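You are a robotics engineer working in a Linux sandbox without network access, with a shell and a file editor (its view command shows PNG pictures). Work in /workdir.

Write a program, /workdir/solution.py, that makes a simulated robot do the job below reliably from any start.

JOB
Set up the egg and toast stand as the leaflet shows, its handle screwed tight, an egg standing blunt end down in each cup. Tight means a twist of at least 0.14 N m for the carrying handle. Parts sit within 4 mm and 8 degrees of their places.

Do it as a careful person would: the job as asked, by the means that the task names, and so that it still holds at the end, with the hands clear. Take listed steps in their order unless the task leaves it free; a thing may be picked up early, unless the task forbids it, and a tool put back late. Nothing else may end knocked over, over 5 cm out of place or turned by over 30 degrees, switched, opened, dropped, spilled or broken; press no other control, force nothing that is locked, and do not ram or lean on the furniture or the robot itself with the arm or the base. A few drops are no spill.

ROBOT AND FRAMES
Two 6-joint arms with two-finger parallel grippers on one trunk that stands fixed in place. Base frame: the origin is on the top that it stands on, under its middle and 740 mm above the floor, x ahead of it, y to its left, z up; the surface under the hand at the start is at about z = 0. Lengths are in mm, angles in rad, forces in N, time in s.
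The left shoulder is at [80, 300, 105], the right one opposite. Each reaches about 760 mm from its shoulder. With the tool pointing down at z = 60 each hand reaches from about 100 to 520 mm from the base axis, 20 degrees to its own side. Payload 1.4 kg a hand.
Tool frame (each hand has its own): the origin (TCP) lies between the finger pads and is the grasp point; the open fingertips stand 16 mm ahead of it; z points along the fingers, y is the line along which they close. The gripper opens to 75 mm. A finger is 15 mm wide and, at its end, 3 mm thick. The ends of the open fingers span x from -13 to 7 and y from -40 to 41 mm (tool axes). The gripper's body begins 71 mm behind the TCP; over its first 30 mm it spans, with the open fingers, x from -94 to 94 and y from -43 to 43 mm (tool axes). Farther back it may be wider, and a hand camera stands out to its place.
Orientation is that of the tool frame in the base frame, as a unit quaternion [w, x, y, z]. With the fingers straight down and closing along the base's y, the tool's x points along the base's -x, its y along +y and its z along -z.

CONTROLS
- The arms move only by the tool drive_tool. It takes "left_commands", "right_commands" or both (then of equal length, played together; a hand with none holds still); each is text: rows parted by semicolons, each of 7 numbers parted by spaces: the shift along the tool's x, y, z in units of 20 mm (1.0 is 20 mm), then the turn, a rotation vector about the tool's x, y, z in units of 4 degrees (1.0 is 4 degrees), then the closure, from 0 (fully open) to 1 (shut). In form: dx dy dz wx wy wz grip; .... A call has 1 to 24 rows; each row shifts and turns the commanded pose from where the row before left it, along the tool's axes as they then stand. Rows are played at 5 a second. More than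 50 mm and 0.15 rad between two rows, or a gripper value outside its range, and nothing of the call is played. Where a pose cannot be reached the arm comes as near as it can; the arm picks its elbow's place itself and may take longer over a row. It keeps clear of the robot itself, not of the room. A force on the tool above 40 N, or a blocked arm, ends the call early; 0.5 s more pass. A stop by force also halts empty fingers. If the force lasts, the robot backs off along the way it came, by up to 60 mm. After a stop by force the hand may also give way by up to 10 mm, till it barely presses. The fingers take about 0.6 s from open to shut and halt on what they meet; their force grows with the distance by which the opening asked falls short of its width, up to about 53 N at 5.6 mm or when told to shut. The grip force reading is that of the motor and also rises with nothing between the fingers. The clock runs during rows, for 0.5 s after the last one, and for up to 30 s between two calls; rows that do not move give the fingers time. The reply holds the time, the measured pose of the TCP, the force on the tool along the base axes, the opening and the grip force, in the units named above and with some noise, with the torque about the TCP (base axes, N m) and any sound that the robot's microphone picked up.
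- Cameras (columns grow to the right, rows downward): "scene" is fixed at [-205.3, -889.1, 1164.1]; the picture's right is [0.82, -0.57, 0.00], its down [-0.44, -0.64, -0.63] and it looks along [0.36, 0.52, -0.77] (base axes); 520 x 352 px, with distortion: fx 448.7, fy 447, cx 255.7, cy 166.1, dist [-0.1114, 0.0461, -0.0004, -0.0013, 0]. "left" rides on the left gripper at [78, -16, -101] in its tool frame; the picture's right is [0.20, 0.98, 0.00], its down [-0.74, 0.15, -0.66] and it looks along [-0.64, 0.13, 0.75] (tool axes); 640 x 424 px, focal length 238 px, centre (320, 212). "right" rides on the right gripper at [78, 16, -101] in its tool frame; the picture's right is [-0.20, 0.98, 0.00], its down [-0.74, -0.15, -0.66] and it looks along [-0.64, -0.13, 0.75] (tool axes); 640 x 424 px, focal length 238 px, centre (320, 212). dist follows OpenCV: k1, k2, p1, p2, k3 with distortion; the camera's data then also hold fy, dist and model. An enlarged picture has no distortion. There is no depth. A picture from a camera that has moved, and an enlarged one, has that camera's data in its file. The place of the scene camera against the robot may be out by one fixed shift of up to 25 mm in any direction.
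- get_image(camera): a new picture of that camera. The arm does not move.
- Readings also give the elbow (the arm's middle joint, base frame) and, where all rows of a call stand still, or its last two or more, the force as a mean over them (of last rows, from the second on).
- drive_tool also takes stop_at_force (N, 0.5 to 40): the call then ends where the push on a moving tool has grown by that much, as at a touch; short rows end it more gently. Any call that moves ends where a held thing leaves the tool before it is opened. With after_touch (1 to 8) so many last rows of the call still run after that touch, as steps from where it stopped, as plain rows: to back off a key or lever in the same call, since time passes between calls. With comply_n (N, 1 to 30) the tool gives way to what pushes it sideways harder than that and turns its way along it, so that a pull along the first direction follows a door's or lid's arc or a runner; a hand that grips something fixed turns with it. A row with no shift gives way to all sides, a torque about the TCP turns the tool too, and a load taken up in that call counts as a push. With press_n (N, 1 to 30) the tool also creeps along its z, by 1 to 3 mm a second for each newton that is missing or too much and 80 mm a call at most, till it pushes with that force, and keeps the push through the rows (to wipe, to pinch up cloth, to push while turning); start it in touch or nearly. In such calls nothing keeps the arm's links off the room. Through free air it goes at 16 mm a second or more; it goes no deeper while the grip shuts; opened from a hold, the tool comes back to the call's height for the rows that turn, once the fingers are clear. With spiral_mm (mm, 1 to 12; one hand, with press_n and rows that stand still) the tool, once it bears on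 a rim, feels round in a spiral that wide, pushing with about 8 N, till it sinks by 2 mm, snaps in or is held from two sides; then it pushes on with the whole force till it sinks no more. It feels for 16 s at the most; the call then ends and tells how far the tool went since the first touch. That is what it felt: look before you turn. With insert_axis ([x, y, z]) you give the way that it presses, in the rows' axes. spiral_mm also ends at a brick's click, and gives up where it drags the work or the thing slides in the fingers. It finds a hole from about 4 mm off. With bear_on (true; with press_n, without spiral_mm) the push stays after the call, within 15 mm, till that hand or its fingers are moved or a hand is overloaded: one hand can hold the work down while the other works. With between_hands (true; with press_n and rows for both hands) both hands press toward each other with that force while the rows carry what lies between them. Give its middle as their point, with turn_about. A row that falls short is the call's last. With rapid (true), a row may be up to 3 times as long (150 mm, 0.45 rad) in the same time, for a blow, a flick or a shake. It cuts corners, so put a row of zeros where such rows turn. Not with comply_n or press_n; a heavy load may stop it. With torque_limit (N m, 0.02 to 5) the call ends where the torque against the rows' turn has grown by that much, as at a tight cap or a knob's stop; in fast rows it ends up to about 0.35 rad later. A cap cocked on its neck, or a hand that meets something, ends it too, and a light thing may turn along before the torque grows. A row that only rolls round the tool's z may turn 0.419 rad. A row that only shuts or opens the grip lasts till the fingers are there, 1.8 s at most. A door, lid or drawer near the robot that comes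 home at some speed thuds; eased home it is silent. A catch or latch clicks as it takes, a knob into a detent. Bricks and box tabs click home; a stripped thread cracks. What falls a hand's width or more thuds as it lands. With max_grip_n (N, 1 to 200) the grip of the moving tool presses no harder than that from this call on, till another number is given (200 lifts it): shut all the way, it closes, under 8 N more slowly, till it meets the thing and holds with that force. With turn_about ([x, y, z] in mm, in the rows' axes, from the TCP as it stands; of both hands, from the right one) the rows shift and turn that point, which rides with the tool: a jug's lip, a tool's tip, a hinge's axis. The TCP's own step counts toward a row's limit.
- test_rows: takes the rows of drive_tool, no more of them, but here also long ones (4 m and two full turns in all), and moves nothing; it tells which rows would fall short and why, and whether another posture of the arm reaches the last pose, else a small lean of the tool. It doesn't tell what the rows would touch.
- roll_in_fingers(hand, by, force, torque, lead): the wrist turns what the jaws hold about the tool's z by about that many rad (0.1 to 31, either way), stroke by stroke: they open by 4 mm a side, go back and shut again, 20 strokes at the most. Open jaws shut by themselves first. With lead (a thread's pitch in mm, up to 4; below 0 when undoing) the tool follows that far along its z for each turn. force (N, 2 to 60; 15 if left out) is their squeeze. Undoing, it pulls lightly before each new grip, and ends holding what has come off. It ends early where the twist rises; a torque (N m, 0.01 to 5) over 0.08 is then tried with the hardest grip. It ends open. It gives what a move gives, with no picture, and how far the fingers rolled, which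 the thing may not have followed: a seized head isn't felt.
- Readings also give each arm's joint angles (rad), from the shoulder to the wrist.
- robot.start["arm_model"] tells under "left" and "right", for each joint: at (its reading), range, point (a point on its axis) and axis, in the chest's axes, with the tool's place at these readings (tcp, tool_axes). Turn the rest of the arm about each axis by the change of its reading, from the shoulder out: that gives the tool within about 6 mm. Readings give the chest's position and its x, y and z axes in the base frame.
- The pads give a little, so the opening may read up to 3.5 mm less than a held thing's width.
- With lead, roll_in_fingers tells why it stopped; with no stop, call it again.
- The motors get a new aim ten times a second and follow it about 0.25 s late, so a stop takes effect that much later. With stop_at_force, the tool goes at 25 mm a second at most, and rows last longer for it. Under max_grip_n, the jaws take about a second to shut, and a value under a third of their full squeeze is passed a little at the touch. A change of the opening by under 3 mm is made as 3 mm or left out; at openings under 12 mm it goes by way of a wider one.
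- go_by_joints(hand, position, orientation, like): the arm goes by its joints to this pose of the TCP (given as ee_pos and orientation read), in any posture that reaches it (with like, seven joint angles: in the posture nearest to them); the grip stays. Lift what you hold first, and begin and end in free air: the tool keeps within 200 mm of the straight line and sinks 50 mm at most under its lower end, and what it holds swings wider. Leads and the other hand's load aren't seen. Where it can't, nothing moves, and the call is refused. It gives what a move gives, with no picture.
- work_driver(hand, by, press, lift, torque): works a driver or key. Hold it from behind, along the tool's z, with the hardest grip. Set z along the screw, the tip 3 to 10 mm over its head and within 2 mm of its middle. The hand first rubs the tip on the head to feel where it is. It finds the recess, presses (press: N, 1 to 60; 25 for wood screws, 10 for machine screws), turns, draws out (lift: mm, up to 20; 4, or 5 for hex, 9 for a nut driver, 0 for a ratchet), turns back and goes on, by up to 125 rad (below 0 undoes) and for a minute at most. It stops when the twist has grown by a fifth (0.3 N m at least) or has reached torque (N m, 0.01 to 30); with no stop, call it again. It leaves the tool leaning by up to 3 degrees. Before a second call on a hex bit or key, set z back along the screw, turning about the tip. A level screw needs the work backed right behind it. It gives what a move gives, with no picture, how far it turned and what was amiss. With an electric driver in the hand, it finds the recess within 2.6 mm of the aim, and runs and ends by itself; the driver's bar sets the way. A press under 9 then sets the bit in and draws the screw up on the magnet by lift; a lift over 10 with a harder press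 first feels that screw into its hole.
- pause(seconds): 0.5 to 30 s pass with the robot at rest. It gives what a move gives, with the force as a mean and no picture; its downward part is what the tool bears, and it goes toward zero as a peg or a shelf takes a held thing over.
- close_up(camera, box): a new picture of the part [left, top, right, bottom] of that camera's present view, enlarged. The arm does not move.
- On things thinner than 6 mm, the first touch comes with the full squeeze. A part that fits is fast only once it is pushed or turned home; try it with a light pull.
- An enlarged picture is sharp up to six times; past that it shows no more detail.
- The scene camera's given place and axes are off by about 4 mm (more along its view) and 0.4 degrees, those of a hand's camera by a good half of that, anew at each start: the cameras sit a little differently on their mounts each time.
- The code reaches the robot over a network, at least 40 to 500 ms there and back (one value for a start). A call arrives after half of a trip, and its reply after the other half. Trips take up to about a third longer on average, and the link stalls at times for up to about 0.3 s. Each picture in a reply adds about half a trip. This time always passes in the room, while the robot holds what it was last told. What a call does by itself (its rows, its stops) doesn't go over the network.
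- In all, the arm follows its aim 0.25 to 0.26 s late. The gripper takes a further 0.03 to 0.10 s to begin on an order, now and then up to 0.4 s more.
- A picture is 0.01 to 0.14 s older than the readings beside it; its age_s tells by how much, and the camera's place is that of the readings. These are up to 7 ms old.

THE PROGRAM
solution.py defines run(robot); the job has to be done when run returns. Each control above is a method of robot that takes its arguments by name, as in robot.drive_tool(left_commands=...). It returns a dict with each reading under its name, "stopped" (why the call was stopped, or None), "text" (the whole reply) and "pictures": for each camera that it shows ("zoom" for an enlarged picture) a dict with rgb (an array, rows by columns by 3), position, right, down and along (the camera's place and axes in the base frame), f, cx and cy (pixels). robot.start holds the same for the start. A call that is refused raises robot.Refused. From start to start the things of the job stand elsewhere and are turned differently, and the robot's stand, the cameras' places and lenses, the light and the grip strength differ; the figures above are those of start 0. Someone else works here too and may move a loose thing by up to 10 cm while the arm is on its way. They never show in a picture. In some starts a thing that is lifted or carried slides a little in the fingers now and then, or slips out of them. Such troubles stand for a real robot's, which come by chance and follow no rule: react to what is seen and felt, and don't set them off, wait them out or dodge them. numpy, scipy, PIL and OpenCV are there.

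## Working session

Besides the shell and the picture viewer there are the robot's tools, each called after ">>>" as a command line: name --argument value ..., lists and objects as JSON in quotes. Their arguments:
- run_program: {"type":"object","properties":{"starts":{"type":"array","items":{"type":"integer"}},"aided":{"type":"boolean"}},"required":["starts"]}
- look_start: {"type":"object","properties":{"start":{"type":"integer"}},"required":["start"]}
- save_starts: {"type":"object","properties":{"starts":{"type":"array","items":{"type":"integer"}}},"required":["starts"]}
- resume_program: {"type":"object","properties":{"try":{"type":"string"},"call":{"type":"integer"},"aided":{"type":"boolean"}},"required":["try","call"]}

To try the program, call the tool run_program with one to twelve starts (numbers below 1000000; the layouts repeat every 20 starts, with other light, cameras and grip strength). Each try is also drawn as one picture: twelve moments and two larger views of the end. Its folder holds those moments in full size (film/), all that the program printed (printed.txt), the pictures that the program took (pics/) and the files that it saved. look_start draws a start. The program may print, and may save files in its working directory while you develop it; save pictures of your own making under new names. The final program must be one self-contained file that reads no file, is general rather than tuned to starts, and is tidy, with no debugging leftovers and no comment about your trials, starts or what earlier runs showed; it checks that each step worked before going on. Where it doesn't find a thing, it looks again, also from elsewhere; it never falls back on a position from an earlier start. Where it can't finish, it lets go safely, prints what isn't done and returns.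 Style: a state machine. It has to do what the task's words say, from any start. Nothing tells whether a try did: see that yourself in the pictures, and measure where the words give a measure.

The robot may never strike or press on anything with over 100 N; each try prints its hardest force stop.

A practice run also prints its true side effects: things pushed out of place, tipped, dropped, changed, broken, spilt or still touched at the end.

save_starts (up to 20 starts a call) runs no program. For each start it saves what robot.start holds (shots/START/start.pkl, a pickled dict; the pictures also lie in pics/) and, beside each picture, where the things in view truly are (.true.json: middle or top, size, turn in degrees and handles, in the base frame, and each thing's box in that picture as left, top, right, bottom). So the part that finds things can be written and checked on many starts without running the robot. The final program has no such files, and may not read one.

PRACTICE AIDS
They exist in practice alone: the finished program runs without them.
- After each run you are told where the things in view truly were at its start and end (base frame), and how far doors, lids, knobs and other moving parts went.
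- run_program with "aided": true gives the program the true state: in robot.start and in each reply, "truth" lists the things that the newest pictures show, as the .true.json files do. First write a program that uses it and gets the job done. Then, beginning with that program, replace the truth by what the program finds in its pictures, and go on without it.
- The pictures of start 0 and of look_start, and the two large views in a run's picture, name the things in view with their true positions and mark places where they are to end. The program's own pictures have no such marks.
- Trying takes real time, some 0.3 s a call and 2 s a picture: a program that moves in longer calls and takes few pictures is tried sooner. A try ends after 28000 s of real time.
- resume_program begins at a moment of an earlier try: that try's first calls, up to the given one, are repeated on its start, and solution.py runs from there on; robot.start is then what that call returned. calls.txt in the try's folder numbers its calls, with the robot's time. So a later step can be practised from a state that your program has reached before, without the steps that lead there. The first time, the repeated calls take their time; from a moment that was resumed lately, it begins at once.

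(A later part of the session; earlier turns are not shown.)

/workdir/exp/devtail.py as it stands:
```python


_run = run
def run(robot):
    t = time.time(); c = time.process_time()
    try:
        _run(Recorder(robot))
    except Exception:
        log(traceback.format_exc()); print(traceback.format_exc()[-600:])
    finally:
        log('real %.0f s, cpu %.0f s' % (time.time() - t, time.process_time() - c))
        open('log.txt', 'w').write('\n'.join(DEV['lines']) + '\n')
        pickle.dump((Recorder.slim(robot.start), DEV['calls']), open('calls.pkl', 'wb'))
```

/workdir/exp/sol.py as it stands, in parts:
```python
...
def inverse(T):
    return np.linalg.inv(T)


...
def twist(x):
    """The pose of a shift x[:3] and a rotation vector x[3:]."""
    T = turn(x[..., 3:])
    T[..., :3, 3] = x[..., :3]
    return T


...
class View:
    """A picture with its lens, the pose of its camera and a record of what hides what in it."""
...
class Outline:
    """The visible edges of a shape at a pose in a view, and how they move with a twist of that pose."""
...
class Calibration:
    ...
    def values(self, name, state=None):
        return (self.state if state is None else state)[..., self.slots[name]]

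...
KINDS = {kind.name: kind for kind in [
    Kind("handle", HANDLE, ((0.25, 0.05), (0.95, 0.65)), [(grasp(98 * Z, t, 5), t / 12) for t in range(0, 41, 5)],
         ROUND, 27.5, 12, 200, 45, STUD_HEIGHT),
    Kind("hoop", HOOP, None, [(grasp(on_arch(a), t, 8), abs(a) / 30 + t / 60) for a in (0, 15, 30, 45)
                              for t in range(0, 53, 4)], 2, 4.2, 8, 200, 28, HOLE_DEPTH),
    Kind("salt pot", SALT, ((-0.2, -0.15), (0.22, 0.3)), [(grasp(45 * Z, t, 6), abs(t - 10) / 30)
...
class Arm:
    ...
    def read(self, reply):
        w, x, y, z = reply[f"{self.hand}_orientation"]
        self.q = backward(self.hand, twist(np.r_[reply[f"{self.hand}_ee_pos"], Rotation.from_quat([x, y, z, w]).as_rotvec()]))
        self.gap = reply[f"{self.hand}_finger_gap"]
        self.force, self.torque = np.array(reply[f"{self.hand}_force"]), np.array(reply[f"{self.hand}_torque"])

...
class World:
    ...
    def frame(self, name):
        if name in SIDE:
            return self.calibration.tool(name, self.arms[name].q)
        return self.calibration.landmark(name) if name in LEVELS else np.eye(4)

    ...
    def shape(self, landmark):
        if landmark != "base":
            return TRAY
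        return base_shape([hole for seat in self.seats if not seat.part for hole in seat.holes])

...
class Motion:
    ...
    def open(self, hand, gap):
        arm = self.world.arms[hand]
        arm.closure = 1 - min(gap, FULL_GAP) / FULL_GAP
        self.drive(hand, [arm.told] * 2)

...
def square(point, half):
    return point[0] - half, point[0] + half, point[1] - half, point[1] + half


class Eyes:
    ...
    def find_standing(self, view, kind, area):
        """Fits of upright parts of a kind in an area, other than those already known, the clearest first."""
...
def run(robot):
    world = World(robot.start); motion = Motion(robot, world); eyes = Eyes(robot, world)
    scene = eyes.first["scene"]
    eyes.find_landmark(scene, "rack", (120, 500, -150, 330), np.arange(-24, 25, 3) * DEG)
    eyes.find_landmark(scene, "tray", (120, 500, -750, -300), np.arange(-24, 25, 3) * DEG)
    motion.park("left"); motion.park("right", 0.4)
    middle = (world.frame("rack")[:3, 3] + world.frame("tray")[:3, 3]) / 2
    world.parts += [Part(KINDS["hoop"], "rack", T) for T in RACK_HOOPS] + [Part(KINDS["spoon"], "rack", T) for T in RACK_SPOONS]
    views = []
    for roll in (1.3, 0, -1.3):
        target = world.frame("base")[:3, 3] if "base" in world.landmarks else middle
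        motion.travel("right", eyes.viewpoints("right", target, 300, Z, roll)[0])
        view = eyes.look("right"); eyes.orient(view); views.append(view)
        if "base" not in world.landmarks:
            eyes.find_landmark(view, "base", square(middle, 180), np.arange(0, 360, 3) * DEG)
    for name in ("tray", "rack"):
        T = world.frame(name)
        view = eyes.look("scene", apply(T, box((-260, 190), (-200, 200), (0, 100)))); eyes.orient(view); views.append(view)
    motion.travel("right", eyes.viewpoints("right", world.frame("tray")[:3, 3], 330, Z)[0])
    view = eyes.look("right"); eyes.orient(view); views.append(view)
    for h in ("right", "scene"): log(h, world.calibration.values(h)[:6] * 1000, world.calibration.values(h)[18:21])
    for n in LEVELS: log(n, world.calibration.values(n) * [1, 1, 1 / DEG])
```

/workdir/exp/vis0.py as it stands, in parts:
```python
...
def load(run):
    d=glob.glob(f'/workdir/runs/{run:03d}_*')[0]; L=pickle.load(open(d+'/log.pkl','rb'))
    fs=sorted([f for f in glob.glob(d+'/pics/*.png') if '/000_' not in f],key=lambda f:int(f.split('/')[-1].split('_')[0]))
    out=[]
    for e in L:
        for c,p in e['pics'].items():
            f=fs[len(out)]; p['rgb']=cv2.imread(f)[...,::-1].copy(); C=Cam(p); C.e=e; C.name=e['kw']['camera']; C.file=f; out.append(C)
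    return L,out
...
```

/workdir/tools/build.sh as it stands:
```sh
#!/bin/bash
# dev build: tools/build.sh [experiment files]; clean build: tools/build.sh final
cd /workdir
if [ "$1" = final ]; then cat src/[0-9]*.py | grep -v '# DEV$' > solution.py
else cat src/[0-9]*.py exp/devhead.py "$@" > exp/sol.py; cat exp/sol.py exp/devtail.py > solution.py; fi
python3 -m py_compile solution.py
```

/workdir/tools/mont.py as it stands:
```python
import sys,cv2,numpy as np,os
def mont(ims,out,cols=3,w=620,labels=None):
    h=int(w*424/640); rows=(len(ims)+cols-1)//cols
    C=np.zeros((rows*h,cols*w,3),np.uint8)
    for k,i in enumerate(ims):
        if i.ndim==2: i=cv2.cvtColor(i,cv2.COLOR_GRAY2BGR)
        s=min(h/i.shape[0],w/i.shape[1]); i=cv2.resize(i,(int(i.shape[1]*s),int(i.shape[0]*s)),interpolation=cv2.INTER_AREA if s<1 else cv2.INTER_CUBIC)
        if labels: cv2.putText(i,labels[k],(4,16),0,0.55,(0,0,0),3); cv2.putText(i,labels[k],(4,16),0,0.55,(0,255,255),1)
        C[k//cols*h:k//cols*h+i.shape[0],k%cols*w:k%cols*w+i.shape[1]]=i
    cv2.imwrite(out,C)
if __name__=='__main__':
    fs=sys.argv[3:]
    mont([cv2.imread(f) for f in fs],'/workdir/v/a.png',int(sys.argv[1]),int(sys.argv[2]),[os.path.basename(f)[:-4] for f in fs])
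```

View /workdir/v/a.png

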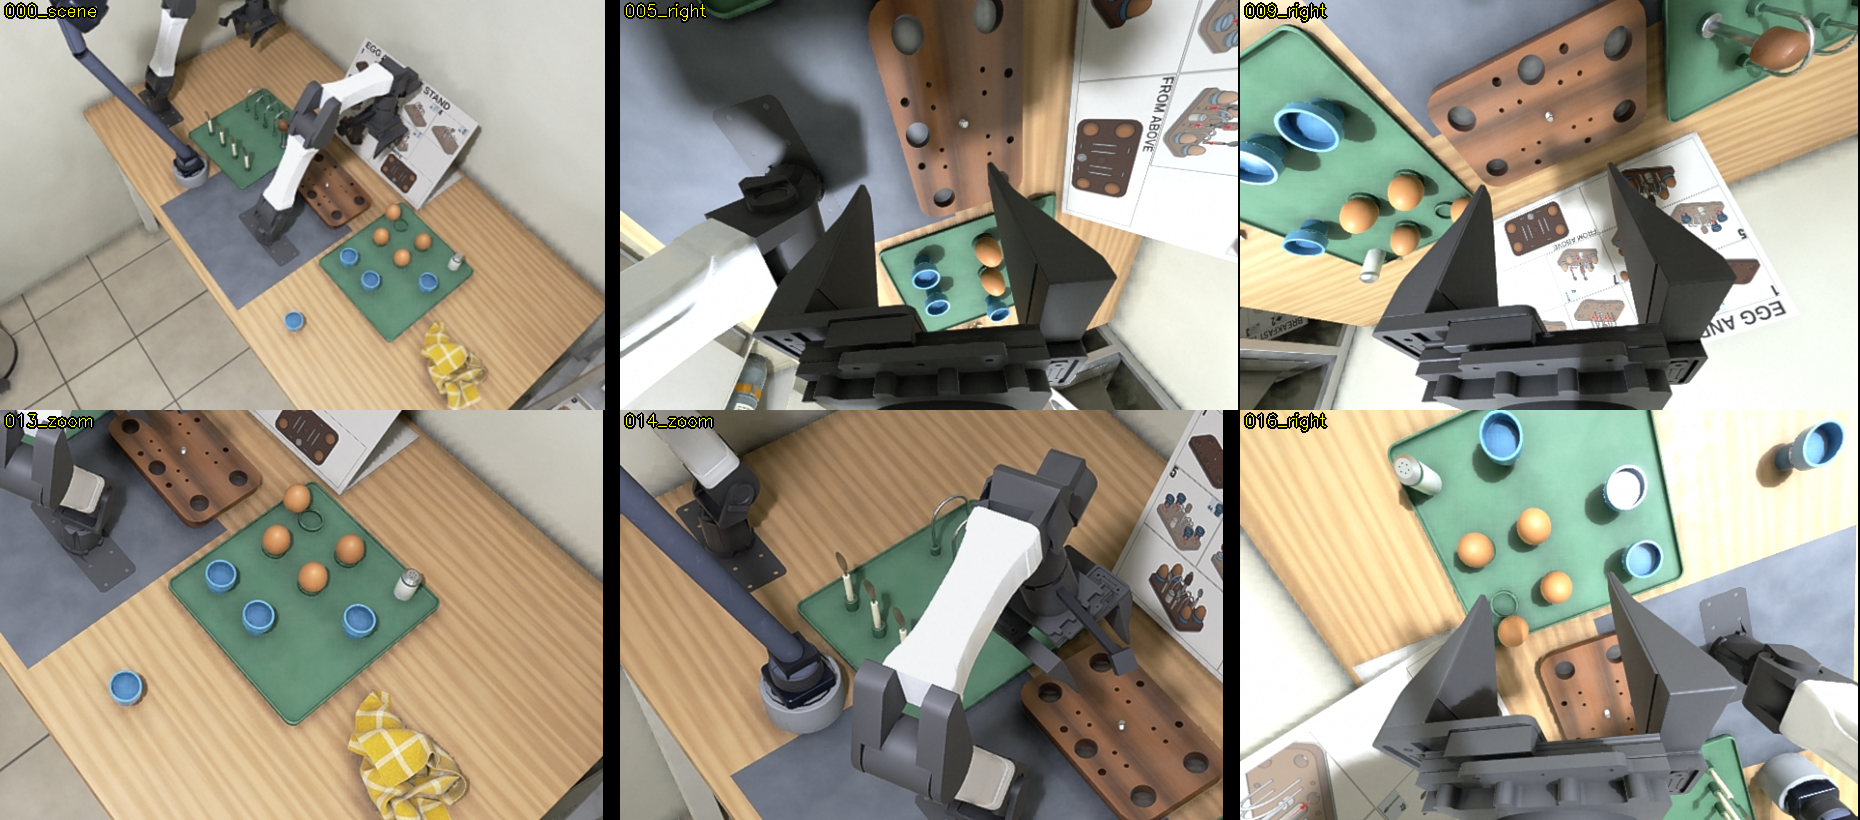

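```bash
cd /workdir && cat > exp/devhead.py <<'EOF'


# ---- development only
import pickle, time, traceback
np.set_printoptions(precision=1, suppress=True, linewidth=200)
DEV = dict(lines=[], calls=[], fits=[], t=0.0, truth=None, pics=0)
def log(*items, fit=None):
    def f(x):
        if isinstance(x, np.ndarray): return '[' + ' '.join(('%.2f' if abs(x).max(initial=0) < 3 else '%.1f') % v for v in x.ravel()) + ']'
        return '%.2f' % x if isinstance(x, (float, np.floating)) else str(x)
    line = '%d %.0fs ' % (len(DEV['calls']), DEV['t']) + ' '.join(map(f, items))
    if fit:
        line += ' #%d' % len(DEV['fits'])
        DEV['fits'].append((line, [(v.number, Outline(fit[0].shape, fit[0].pose, v).uv.astype(np.float32), Outline(fit[0].shape, fit[0].pose @ inverse(twist(fit[0].x)), v).uv.astype(np.float32)) for v in fit[1]]))
    DEV['lines'].append(line)
_view_init = View.__init__
def _view_new(self, camera, picture):
    _view_init(self, camera, picture); self.number = picture.get('number', camera)
View.__init__ = _view_new
class Recorder:
    def __init__(self, robot):
        self.robot, self.start, self.Refused = robot, robot.start, robot.Refused
    @staticmethod
    def slim(r):
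        return dict(r, pictures={c: {k: v for k, v in p.items() if k != 'rgb'} for c, p in r.get('pictures', {}).items()})
    def __getattr__(self, name):
        if name.startswith('__'): raise AttributeError(name)
        def call(**kw):
            try:
                r = getattr(self.robot, name)(**kw)
            except self.Refused as e:
                DEV['calls'].append((name, kw, str(e))); log('REFUSED', name, e); raise
            for p in r.get('pictures', {}).values():
                p['number'] = DEV['pics']; DEV['pics'] += 1
            DEV['calls'].append((name, kw, self.slim(r))); DEV['t'] = r.get('time', DEV['t'])
            if r.get('pictures') and r.get('truth'): DEV['truth'] = r['truth']
            if not r.get('pictures'):
                ex = [l for l in r['text'].split('\n') if not l.startswith(('left_', 'right_', 'chest', 'time', 'truth')) and 'joints allow' not in l]
                if ex: log('  !', name, ex)
            return r
        return call
EOF
python3 - <<'EOF'
import re
p='/workdir/exp/devtail.py'; s=open(p).read()
s=s.replace("open('calls.pkl', 'wb'))","open('calls.pkl', 'wb'))\n        pickle.dump(DEV['fits'], open('fits.pkl', 'wb'))")
open(p,'w').write(s)
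EOF
cat > tools/rp.py <<'EOF'
# replay helpers
import sys,glob,json,pickle,time,os,cv2,numpy as np
sys.path[:0]=['/workdir/exp','/workdir/tools']
from mont import mont
def rdir(spec):
    a=str(spec).split(':'); return sorted(glob.glob(f'/workdir/runs/{int(a[0]):03d}_start'+(a[1] if a[1:] else '*')))[0]
def pics(d): return sorted([f for f in glob.glob(d+'/pics/*.png') if '/000_' not in f],key=lambda f:int(f.split('/')[-1].split('_')[0]))
def pfile(d,n,P=None): return f'{d}/pics/000_{n}.png' if isinstance(n,str) else (P or pics(d))[n]
def rgb(f): return cv2.imread(f)[...,::-1].copy()
class End(BaseException): pass
class Replay:
    class Refused(Exception): pass
    def __init__(s,spec,upto=10**9):
        s.d=rdir(spec); s.start,s.calls=pickle.load(open(s.d+'/calls.pkl','rb')); s.P=pics(s.d); s.i=s.k=0; s.upto=min(upto,len(s.calls))
        for c,p in s.start['pictures'].items(): p['rgb']=rgb(pfile(s.d,c))
    def __getattr__(s,name):
        if name.startswith('__'): raise AttributeError(name)
        def call(**kw):
            if s.i>=s.upto: raise End()
            n,k,r=s.calls[s.i]; s.i+=1
            if n!=name: print('diverged at',s.i,n,name); raise End()
            if isinstance(r,str): raise s.Refused(r)
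            r=dict(r,pictures={c:dict(p) for c,p in r['pictures'].items()})
            for p in r['pictures'].values(): p['rgb']=rgb(s.P[s.k]); s.k+=1
            return r
        return call
EOF
cat > tools/fits.py <<'EOF'
# tools/fits.py run[:start] cols width id id ... ; id = fit number, or pN = picture N, or cN = picture of call N
from rp import *
d=rdir(sys.argv[1]); F=pickle.load(open(d+'/fits.pkl','rb')); P=pics(d); ims=[]; L=[]
for a in sys.argv[4:]:
    if a[0]=='c':
        r=pickle.load(open(d+'/calls.pkl','rb'))[1][int(a[1:])-1][2]; ims.append(cv2.imread(P[list(r['pictures'].values())[0]['number']])); L.append(a); continue
    if a[0]=='p': ims.append(cv2.imread(P[int(a[1:])])); L.append(a); continue
    full=a[-1]=='f'; line,views=F[int(a.rstrip('f'))]
    for n,uv,uv0 in views:
        im=cv2.imread(pfile(d,n,P)); lo=np.zeros(2,int)
        if len(uv) and not full:
            lo=np.maximum(uv.min(0)-40,0).astype(int); hi=(uv.max(0)+40).astype(int); im=im[lo[1]:hi[1],lo[0]:hi[0]]
        w=int(sys.argv[3]); s=min(w/im.shape[1],w*424/640/im.shape[0]); im=cv2.resize(im,None,fx=s,fy=s,interpolation=cv2.INTER_CUBIC)
        for U,col,r in ((uv0[::2],(0,0,255),10),(uv,(0,255,0),16)):
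            for u in U: cv2.circle(im,tuple(np.round(((u-lo+0.5)*s-0.5)*16).astype(int)),r,col,-1,cv2.LINE_AA,4)
        ims.append(im); L.append(f'#{a} p{n}')
if os.path.exists('/workdir/v/a.png'): os.remove('/workdir/v/a.png')
mont(ims,'/workdir/v/a.png',int(sys.argv[2]),int(sys.argv[3]),L)
EOF
sed -i 's/^    views = \[\]$/    views = []; DEV.update(views=views, eyes=eyes, world=world)/' exp/e6.py
tools/build.sh exp/e6.py
cat > /tmp/t1.py <<'EOF'
import sys; sys.path[:0]=['/workdir/tools']
from rp import *
from sol import *
import sol
for s in sys.argv[1:]:
    R=Replay('10:'+s); DEV['lines'].clear(); sol.run(Recorder(R))
    eyes,world=DEV['eyes'],DEV['world']; world.surveyed=True
    th={}
    for n,k,r in R.calls:
        for t in r.get('truth') or []: th[(t['name'],tuple(np.round(t['centre'][:2],-1)))]=t
    print('==',s,[(t['name'],[round(x) for x in t['centre'][:2]]) for t in th.values() if any(w in t['name'] for w in('cup','egg','salt','handle')) and 'spoon' not in t['name']])
    for v in DEV['views'][1:]:
        for k,lm in (('cup','tray'),('egg','tray'),('salt pot','tray'),('handle','rack')):
            DEV['lines'].clear(); t=time.time()
            f=eyes.find_standing(v,KINDS[k],square(world.frame(lm)[:3,3],340 if k=='cup' else 220))
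            print(v.camera,v.number,k,len(f),'%.1fs'%(time.time()-t),'|'.join(l.split(k)[1] for l in DEV['lines']))
EOF
python3 /tmp/t1.py 9
```

```text
== 9 [('egg cup', [173, -497]), ('boiled egg', [362, -464]), ('egg cup', [173, -580]), ('boiled egg', [285, -500]), ('egg cup', [-43, -547]), ('boiled egg', [363, -580]), ('egg cup', [284, -673]), ('boiled egg', [285, -580])]
right 1 cup 3 0.6s  [173.1 -495.5 4.8] 0.82 0.99 1.00 [5.4 -0.5 -0.3] True| [283.3 -672.6 3.6] 0.77 0.75 1.00 [5.2 -0.5 -0.2] True| [172.8 -579.8 3.5] 0.58 0.86 0.63 [5.4 -0.5 -0.2] True
right 1 egg 3 0.3s  [284.1 -497.4 5.7] 0.91 1.00 1.00 [5.4 0.4 0.4] True| [284.0 -577.7 5.2] 0.90 1.00 1.00 [5.3 0.4 0.4] True| [363.0 -579.9 4.2] 0.86 0.97 1.00 [5.3 0.4 0.4] True| [174.0 -500.9 4.0] 0.74 0.54 1.00 [5.4 -0.5 -0.3] False| [462.8 -422.1 0.8] 0.57 0.49 1.00 [4.9 0.2 0.1] False
right 1 salt pot 1 0.3s  [387.1 -675.8 3.3] 0.81 0.89 1.00 [5.3 -0.1 0.0] True| [471.2 -428.7 -0.8] 0.70 0.56 1.00 [4.9 0.2 0.1] False| [176.8 -573.2 3.6] 0.58 0.46 0.75 [4.9 -0.6 -0.1] False| [367.7 -597.7 2.4] 0.56 0.48 1.00 [5.4 0.4 0.3] False| [377.8 -661.0 4.6] 0.52 0.58 1.00 [5.5 -0.1 0.0] False| [397.4 -692.1 4.3] 0.51 0.58 1.00 [5.6 -0.0 0.0] False| [468.5 -386.8 0.8] 0.50 0.47 1.00 [4.9 0.2 0.0] False
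right 1 handle 0 0.4s 
right 2 cup 0 0.5s 
right 2 egg 0 0.2s 
right 2 salt pot 0 0.2s  [486.5 -384.4 0.3] 0.51 0.48 1.00 [4.8 0.2 0.1] False| [236.2 -371.5 23.9] 0.44 0.55 0.52 [5.2 -0.0 -0.0] False| [463.6 -407.4 0.2] 0.42 0.48 0.42 [4.8 0.2 0.1] False| [293.0 -373.3 23.5] 0.29 0.47 0.61 [5.1 0.0 0.0] False
right 2 handle 1 0.4s  [276.9 -77.4 3.9] 0.57 0.88 1.00 [5.0 0.4 0.3] True| [274.0 9.4 4.2] 0.51 0.48 0.59 [5.0 -0.1 0.2] False| [282.0 96.1 4.0] 0.43 0.56 0.06 None False
scene 3 cup 4 0.5s  [-43.6 -545.0 0.1] 0.96 0.87 1.00 [5.2 -0.5 -0.3] True| [172.8 -579.1 4.4] 0.93 0.93 1.00 [5.1 -0.5 -0.3] True| [284.0 -673.2 4.5] 0.91 0.97 1.00 [5.1 -0.4 -0.3] True| [173.2 -495.5 4.5] 0.91 0.96 1.00 [5.1 -0.5 -0.3] True| [281.1 -583.6 4.0] 0.91 0.63 1.00 [5.2 0.4 0.4] False| [281.9 -503.9 4.1] 0.88 0.69 1.00 [5.2 0.4 0.4] False| [358.5 -582.6 3.9] 0.88 0.69 1.00 [5.2 0.4 0.4] False| [358.6 -468.4 4.2] 0.73 0.60 1.00 [5.2 0.4 0.4] False| [202.2 -861.2 -0.3] 0.65 0.50 1.00 [5.2 0.2 0.9] False| [207.2 -909.8 -0.1] 0.55 0.53 1.00 [5.2 0.2 0.3] False
scene 3 egg 4 0.3s  [284.9 -580.0 4.5] 0.97 1.00 1.00 [5.3 0.4 0.4] True| [285.3 -499.3 4.5] 0.97 1.00 1.00 [5.3 0.4 0.4] True| [363.3 -580.4 4.4] 0.96 1.00 1.00 [5.2 0.4 0.3] True| [180.6 -576.2 4.1] 0.93 1.00 1.00 [5.1 -0.5 -0.3] False| [180.3 -492.3 4.1] 0.92 0.85 1.00 [5.1 -0.5 -0.3] False| [293.6 -671.7 4.2] 0.91 0.85 1.00 [5.1 -0.5 -0.3] False| [362.9 -463.7 4.5] 0.87 0.98 1.00 [5.3 0.4 0.3] True| [356.1 -504.9 4.3] 0.59 0.57 1.00 [4.8 -0.4 0.1] False| [387.2 -677.4 4.1] 0.59 0.45 1.00 [5.5 -0.0 0.0] False| [460.3 -412.6 0.3] 0.55 0.48 1.00 [4.6 0.2 0.1] False
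scene 3 salt pot 1 0.3s  [387.4 -675.9 4.3] 0.86 0.93 1.00 [5.4 -0.0 0.0] True| [199.2 -778.9 0.1] 0.71 0.60 1.00 [5.2 0.2 0.6] False| [283.1 -673.1 4.2] 0.68 0.66 1.00 [5.2 -0.4 -0.3] False| [283.9 -580.2 3.9] 0.68 0.47 1.00 [5.3 0.4 0.4] False| [283.5 -505.7 4.2] 0.67 0.54 1.00 [5.2 0.4 0.4] False| [360.1 -585.6 4.3] 0.67 0.50 1.00 [5.2 0.4 0.3] False| [463.5 -417.3 0.2] 0.66 0.51 1.00 [4.6 0.2 0.1] False| [171.9 -579.4 4.2] 0.63 0.69 1.00 [5.2 -0.5 -0.3] False| [172.1 -495.4 4.2] 0.62 0.63 1.00 [5.2 -0.5 -0.3] False| [179.8 -784.7 0.1] 0.55 0.48 1.00 [5.2 0.2 0.9] False| [222.1 -387.9 23.5] 0.55 0.46 1.00 [4.6 0.2 0.1] False
scene 3 handle 0 0.2s 
scene 4 cup 0 0.4s  [131.1 -285.0 0.1] 0.36 0.50 0.41 [4.5 -0.0 0.0] False| [267.9 -437.9 0.9] 0.34 0.51 0.41 [5.1 0.3 0.2] False| [305.7 -441.5 0.1] 0.34 0.61 0.28 [5.1 0.3 0.3] False
scene 4 egg 0 0.2s  [319.5 -434.5 -0.0] 0.32 0.80 0.27 None False| [294.0 -444.4 4.3] 0.30 0.50 0.29 [5.2 0.3 0.2] False| [258.5 -443.3 4.3] 0.29 0.61 0.33 [5.1 0.3 0.2] True
scene 4 salt pot 0 0.2s  [241.4 -443.9 4.0] 0.30 0.70 0.19 None False| [203.4 -405.2 0.5] 0.26 0.50 0.28 None False
scene 4 handle 0 0.3s 
right 5 cup 3 0.5s  [173.2 -494.6 5.6] 0.84 0.69 1.00 [5.5 -0.4 -0.1] True| [175.6 -576.4 3.7] 0.84 0.58 1.00 [5.7 0.0 0.0] False| [-45.5 -543.1 0.6] 0.83 0.75 1.00 [5.5 -0.4 -0.1] True| [284.1 -502.7 3.1] 0.82 0.47 1.00 [5.5 0.2 0.4] False| [283.3 -671.8 7.4] 0.73 0.95 0.88 [5.4 -0.5 -0.3] True| [362.6 -465.0 3.8] 0.69 0.53 0.81 [5.2 0.4 0.4] False
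right 5 egg 1 0.3s  [362.3 -579.1 6.3] 0.96 1.00 1.00 [5.5 0.2 0.4] False| [285.1 -498.9 6.6] 0.96 1.00 1.00 [5.5 0.1 0.4] False| [168.4 -578.9 3.8] 0.94 0.76 1.00 [5.7 0.0 0.0] False| [284.5 -578.6 6.4] 0.94 1.00 1.00 [5.5 0.1 0.4] False| [169.8 -492.8 3.5] 0.92 0.81 1.00 [5.6 -0.4 -0.1] False| [283.4 -677.6 3.2] 0.86 0.71 0.89 [5.4 -0.5 -0.3] False| [362.3 -463.2 4.7] 0.86 1.00 0.89 [5.2 0.4 0.4] True| [198.5 -571.1 5.2] 0.65 0.66 1.00 [4.7 -0.4 0.1] False| [389.2 -669.8 3.6] 0.56 0.45 1.00 [5.4 -0.1 0.1] False
right 5 salt pot 1 0.2s  [279.1 -501.6 3.2] 0.85 0.79 1.00 [5.5 0.1 0.4] False| [386.7 -675.0 5.3] 0.84 0.91 1.00 [5.5 -0.0 0.0] True| [359.3 -582.9 3.6] 0.83 0.51 1.00 [5.5 0.1 0.4] False| [277.9 -575.4 4.1] 0.80 0.65 1.00 [5.5 0.1 0.4] False| [288.7 -665.9 4.2] 0.66 0.53 1.00 [5.4 -0.5 -0.2] False| [362.5 -464.9 4.3] 0.61 0.50 0.98 [5.2 0.4 0.4] False| [172.8 -495.1 4.3] 0.58 0.50 1.00 [5.6 -0.4 -0.1] False| [303.9 -499.6 4.1] 0.53 0.64 1.00 [5.1 0.3 0.3] False| [171.0 -584.3 4.0] 0.53 0.47 1.00 [5.7 0.0 0.0] False| [303.8 -568.8 4.3] 0.52 0.60 1.00 [4.6 -0.2 0.3] False
right 5 handle 0 0.3s  [48.8 -68.8 1.7] 0.35 0.56 0.45 [4.4 -0.0 0.0] False| [72.3 -19.0 -0.4] 0.35 0.45 0.52 None False| [99.1 27.4 5.1] 0.30 0.59 0.22 None False
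```

```bash
cd /workdir && sed -i "s/'|'.join(l.split(k)\[1\] for l in DEV\['lines'\]))/'|'.join(l.split(k)[1].replace(' True','') for l in DEV['lines'] if 'True' in l)) if f else 0/" /tmp/t1.py && python3 /tmp/t1.py 13 17 2 && rm -f v/a.png && python3 tools/mont.py 3 620 runs/010_start{13,17,2}/pics/*13_zoom.png runs/010_start{13,17,2}/pics/*14_zoom.png; ls runs/010_start{13,17,2}/pics | grep -c zoom.png
```

```text
== 13 [('egg cup', [265, -445]), ('boiled egg', [455, -447]), ('egg cup', [265, -528]), ('boiled egg', [377, -447]), ('egg cup', [257, -651]), ('boiled egg', [455, -527]), ('egg cup', [383, -600]), ('boiled egg', [377, -527])]
right 1 cup 1 0.6s  [386.5 -594.8 4.0] 0.72 0.82 1.00 [5.1 -0.5 -0.2]| [268.6 -525.1 3.6] 0.52 0.87 0.48 [5.2 -0.5 -0.2]
right 1 egg 4 0.3s  [378.0 -442.0 5.5] 0.92 1.00 1.00 [5.3 0.4 0.4]| [379.4 -522.3 5.1] 0.91 0.88 1.00 [5.2 0.4 0.4]| [458.9 -522.8 3.6] 0.82 0.90 1.00 [5.2 0.4 0.4]| [457.2 -442.3 4.1] 0.65 0.89 0.60 [5.3 0.4 0.4]
right 1 salt pot 1 0.3s  [450.4 -593.8 3.4] 0.74 0.87 1.00 [5.2 -0.0 0.1]
right 1 handle 1 0.4s  [372.7 -10.3 4.0] 0.58 0.81 1.00 [5.0 0.4 0.3]
scene 3 cup 1 0.5s  [266.0 -442.0 4.7] 0.82 0.92 1.00 [5.2 -0.5 -0.2]
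scene 4 handle 1 0.4s  [372.1 -10.6 4.2] 0.76 0.87 1.00 [4.6 0.3 0.3]
right 5 cup 1 0.5s  [383.0 -599.4 6.5] 0.92 0.95 1.00 [5.2 -0.4 -0.2]| [263.7 -444.3 4.0] 0.49 0.97 0.35 [5.3 -0.3 -0.1]
right 5 egg 4 0.3s  [454.5 -525.2 6.6] 0.96 1.00 1.00 [5.3 0.3 0.4]| [375.9 -446.2 6.1] 0.94 1.00 1.00 [5.3 0.3 0.4]| [376.9 -526.1 6.4] 0.94 1.00 1.00 [5.3 0.3 0.4]| [454.0 -445.6 5.6] 0.75 1.00 0.69 [5.3 0.3 0.4]
right 5 salt pot 2 0.3s  [447.3 -597.5 5.2] 0.86 0.96 1.00 [5.3 -0.0 0.1]| [562.9 -447.6 -0.4] 0.64 0.62 1.00 [4.6 0.2 0.1]
== 17 [('egg cup', [287, -365]), ('boiled egg', [463, -400]), ('egg cup', [273, -480]), ('boiled egg', [385, -400]), ('egg cup', [292, -604]), ('boiled egg', [463, -480]), ('egg cup', [357, -567]), ('boiled egg', [385, -480])]
right 7 egg 4 0.3s  [380.5 -400.0 6.7] 0.93 1.00 1.00 [5.2 0.4 0.4]| [381.0 -480.1 6.0] 0.91 1.00 1.00 [5.1 0.4 0.4]| [459.0 -401.5 5.3] 0.90 0.98 1.00 [5.2 0.4 0.3]| [459.6 -482.3 4.4] 0.90 0.93 1.00 [5.1 0.4 0.3]
right 7 salt pot 1 0.3s  [324.6 -477.0 4.5] 0.53 0.94 0.57 [5.0 -0.1 0.1]
right 7 handle 1 0.4s  [369.0 22.5 3.4] 0.62 0.80 1.00 [4.8 0.3 0.3]
scene 9 cup 3 0.5s  [284.1 -366.5 4.3] 0.85 0.96 1.00 [5.0 -0.5 -0.3]| [354.3 -569.0 4.1] 0.83 0.75 1.00 [5.0 -0.6 -0.2]| [269.6 -481.6 4.7] 0.77 0.95 0.90 [4.9 -0.6 -0.3]
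scene 9 egg 3 0.3s  [382.3 -481.7 4.2] 0.92 1.00 1.00 [5.0 0.4 0.4]| [381.7 -400.4 4.7] 0.91 1.00 1.00 [5.0 0.4 0.4]| [461.2 -482.4 3.6] 0.89 1.00 1.00 [5.0 0.4 0.3]| [460.5 -401.2 4.4] 0.58 1.00 0.49 [5.1 0.4 0.3]
scene 9 salt pot 1 0.3s  [325.7 -477.7 3.7] 0.85 0.94 1.00 [5.1 -0.1 0.0]
scene 10 cup 1 0.5s  [284.1 -365.6 4.0] 0.83 0.91 1.00 [4.8 -0.5 -0.3]
scene 10 handle 1 0.4s  [368.5 23.8 4.2] 0.72 0.86 1.00 [4.5 0.4 0.3]
right 11 cup 2 0.5s  [356.2 -568.7 5.0] 0.62 0.84 0.66 [5.2 -0.5 -0.3]| [285.9 -365.9 4.3] 0.56 0.90 0.59 [5.2 -0.4 -0.3]
right 11 egg 4 0.4s  [461.0 -481.5 6.8] 0.96 1.00 1.00 [5.2 0.4 0.3]| [383.7 -401.9 6.5] 0.95 1.00 1.00 [5.3 0.3 0.4]| [383.5 -481.5 6.7] 0.93 1.00 1.00 [5.3 0.4 0.4]| [461.2 -402.1 6.5] 0.84 1.00 0.80 [5.3 0.3 0.3]
right 11 salt pot 1 0.3s  [326.7 -476.4 4.5] 0.79 0.88 1.00 [5.6 -0.0 -0.0]
== 2 [('egg cup', [193, -391]), ('boiled egg', [383, -384]), ('egg cup', [198, -474]), ('boiled egg', [305, -388]), ('egg cup', [211, -588]), ('boiled egg', [388, -464]), ('egg cup', [276, -549]), ('boiled egg', [310, -468])]
right 13 egg 4 0.3s  [307.7 -384.8 5.5] 0.94 1.00 1.00 [5.2 0.4 0.4]| [384.8 -380.7 5.8] 0.94 1.00 1.00 [5.2 0.4 0.4]| [389.5 -460.4 5.3] 0.92 1.00 1.00 [5.2 0.4 0.4]| [312.0 -464.4 5.3] 0.91 0.98 1.00 [5.2 0.4 0.4]
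right 13 salt pot 1 0.3s  [221.0 -258.5 24.5] 0.86 0.64 1.00 [4.9 0.0 -0.0]
right 13 handle 1 0.4s  [320.8 30.1 3.6] 0.62 0.92 1.00 [4.8 0.4 0.3]
right 14 salt pot 1 0.2s  [223.7 -256.6 24.4] 0.54 0.62 1.00 [4.6 0.0 0.1]
right 14 handle 1 0.4s  [320.1 31.6 3.4] 0.58 0.87 0.90 [4.7 0.4 0.3]
scene 15 cup 4 0.5s  [200.3 -473.5 4.6] 0.93 0.99 1.00 [5.1 -0.4 -0.3]| [213.5 -588.0 4.6] 0.90 0.98 1.00 [5.1 -0.4 -0.3]| [195.8 -389.6 4.5] 0.89 0.99 1.00 [5.1 -0.4 -0.3]| [279.1 -549.4 4.3] 0.89 0.98 1.00 [5.1 -0.4 -0.3]
scene 15 egg 4 0.3s  [312.6 -467.9 4.3] 0.96 1.00 1.00 [5.3 0.5 0.4]| [390.6 -464.4 4.4] 0.96 1.00 1.00 [5.2 0.5 0.4]| [386.6 -383.5 4.3] 0.96 1.00 1.00 [5.2 0.5 0.4]| [308.0 -387.7 4.4] 0.95 1.00 1.00 [5.2 0.5 0.4]
scene 15 salt pot 1 0.3s  [363.2 -579.3 4.2] 0.93 1.00 1.00 [5.5 0.0 0.1]| [350.4 -590.6 4.6] 0.52 0.67 1.00 [5.5 0.0 0.1]
right 17 cup 2 0.5s  [202.1 -471.6 4.6] 0.91 0.65 1.00 [5.4 -0.2 -0.1]| [277.6 -548.3 5.5] 0.78 0.87 0.77 [5.2 -0.4 -0.2]
right 17 egg 4 0.3s  [388.9 -462.6 5.6] 0.98 1.00 1.00 [5.3 0.3 0.4]| [311.0 -466.7 6.2] 0.96 1.00 1.00 [5.4 0.3 0.4]| [306.9 -387.1 6.0] 0.95 1.00 1.00 [5.3 0.3 0.4]| [384.9 -382.6 4.9] 0.74 1.00 0.67 [5.3 0.4 0.4]
6[ WARN:0@0.049] global loadsave.cpp:275 findDecoder imread_('runs/010_start17/pics/*14_zoom.png'): can't open/read file: check file path/integrity
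[ WARN:0@0.050] global loadsave.cpp:275 findDecoder imread_('runs/010_start2/pics/*14_zoom.png'): can't open/read file: check file path/integrity
Traceback (most recent call last):
  File "/workdir/tools/mont.py", line 13, in <module>
    mont([cv2.imread(f) for f in fs],'/workdir/v/a.png',int(sys.argv[1]),int(sys.argv[2]),[os.path.basename(f)[:-4] for f in fs])
    ~~~~^^^^^^^^^^^^^^^^^^^^^^^^^^^^^^^^^^^^^^^^^^^^^^^^^^^^^^^^^^^^^^^^^^^^^^^^^^^^^^^^^^^^^^^^^^^^^^^^^^^^^^^^^^^^^^^^^^^^^^^^^
  File "/workdir/tools/mont.py", line 6, in mont
    if i.ndim==2: i=cv2.cvtColor(i,cv2.COLOR_GRAY2BGR)
       ^^^^^^
AttributeError: 'NoneType' object has no attribute 'ndim'
```

```bash
cd /workdir && rm -f v/a.png && python3 tools/mont.py 4 460 runs/010_start{13,17,2}/pics/*_zoom.png runs/010_start2/pics/00[5-9]_right.png
```

```text
(no output)
```

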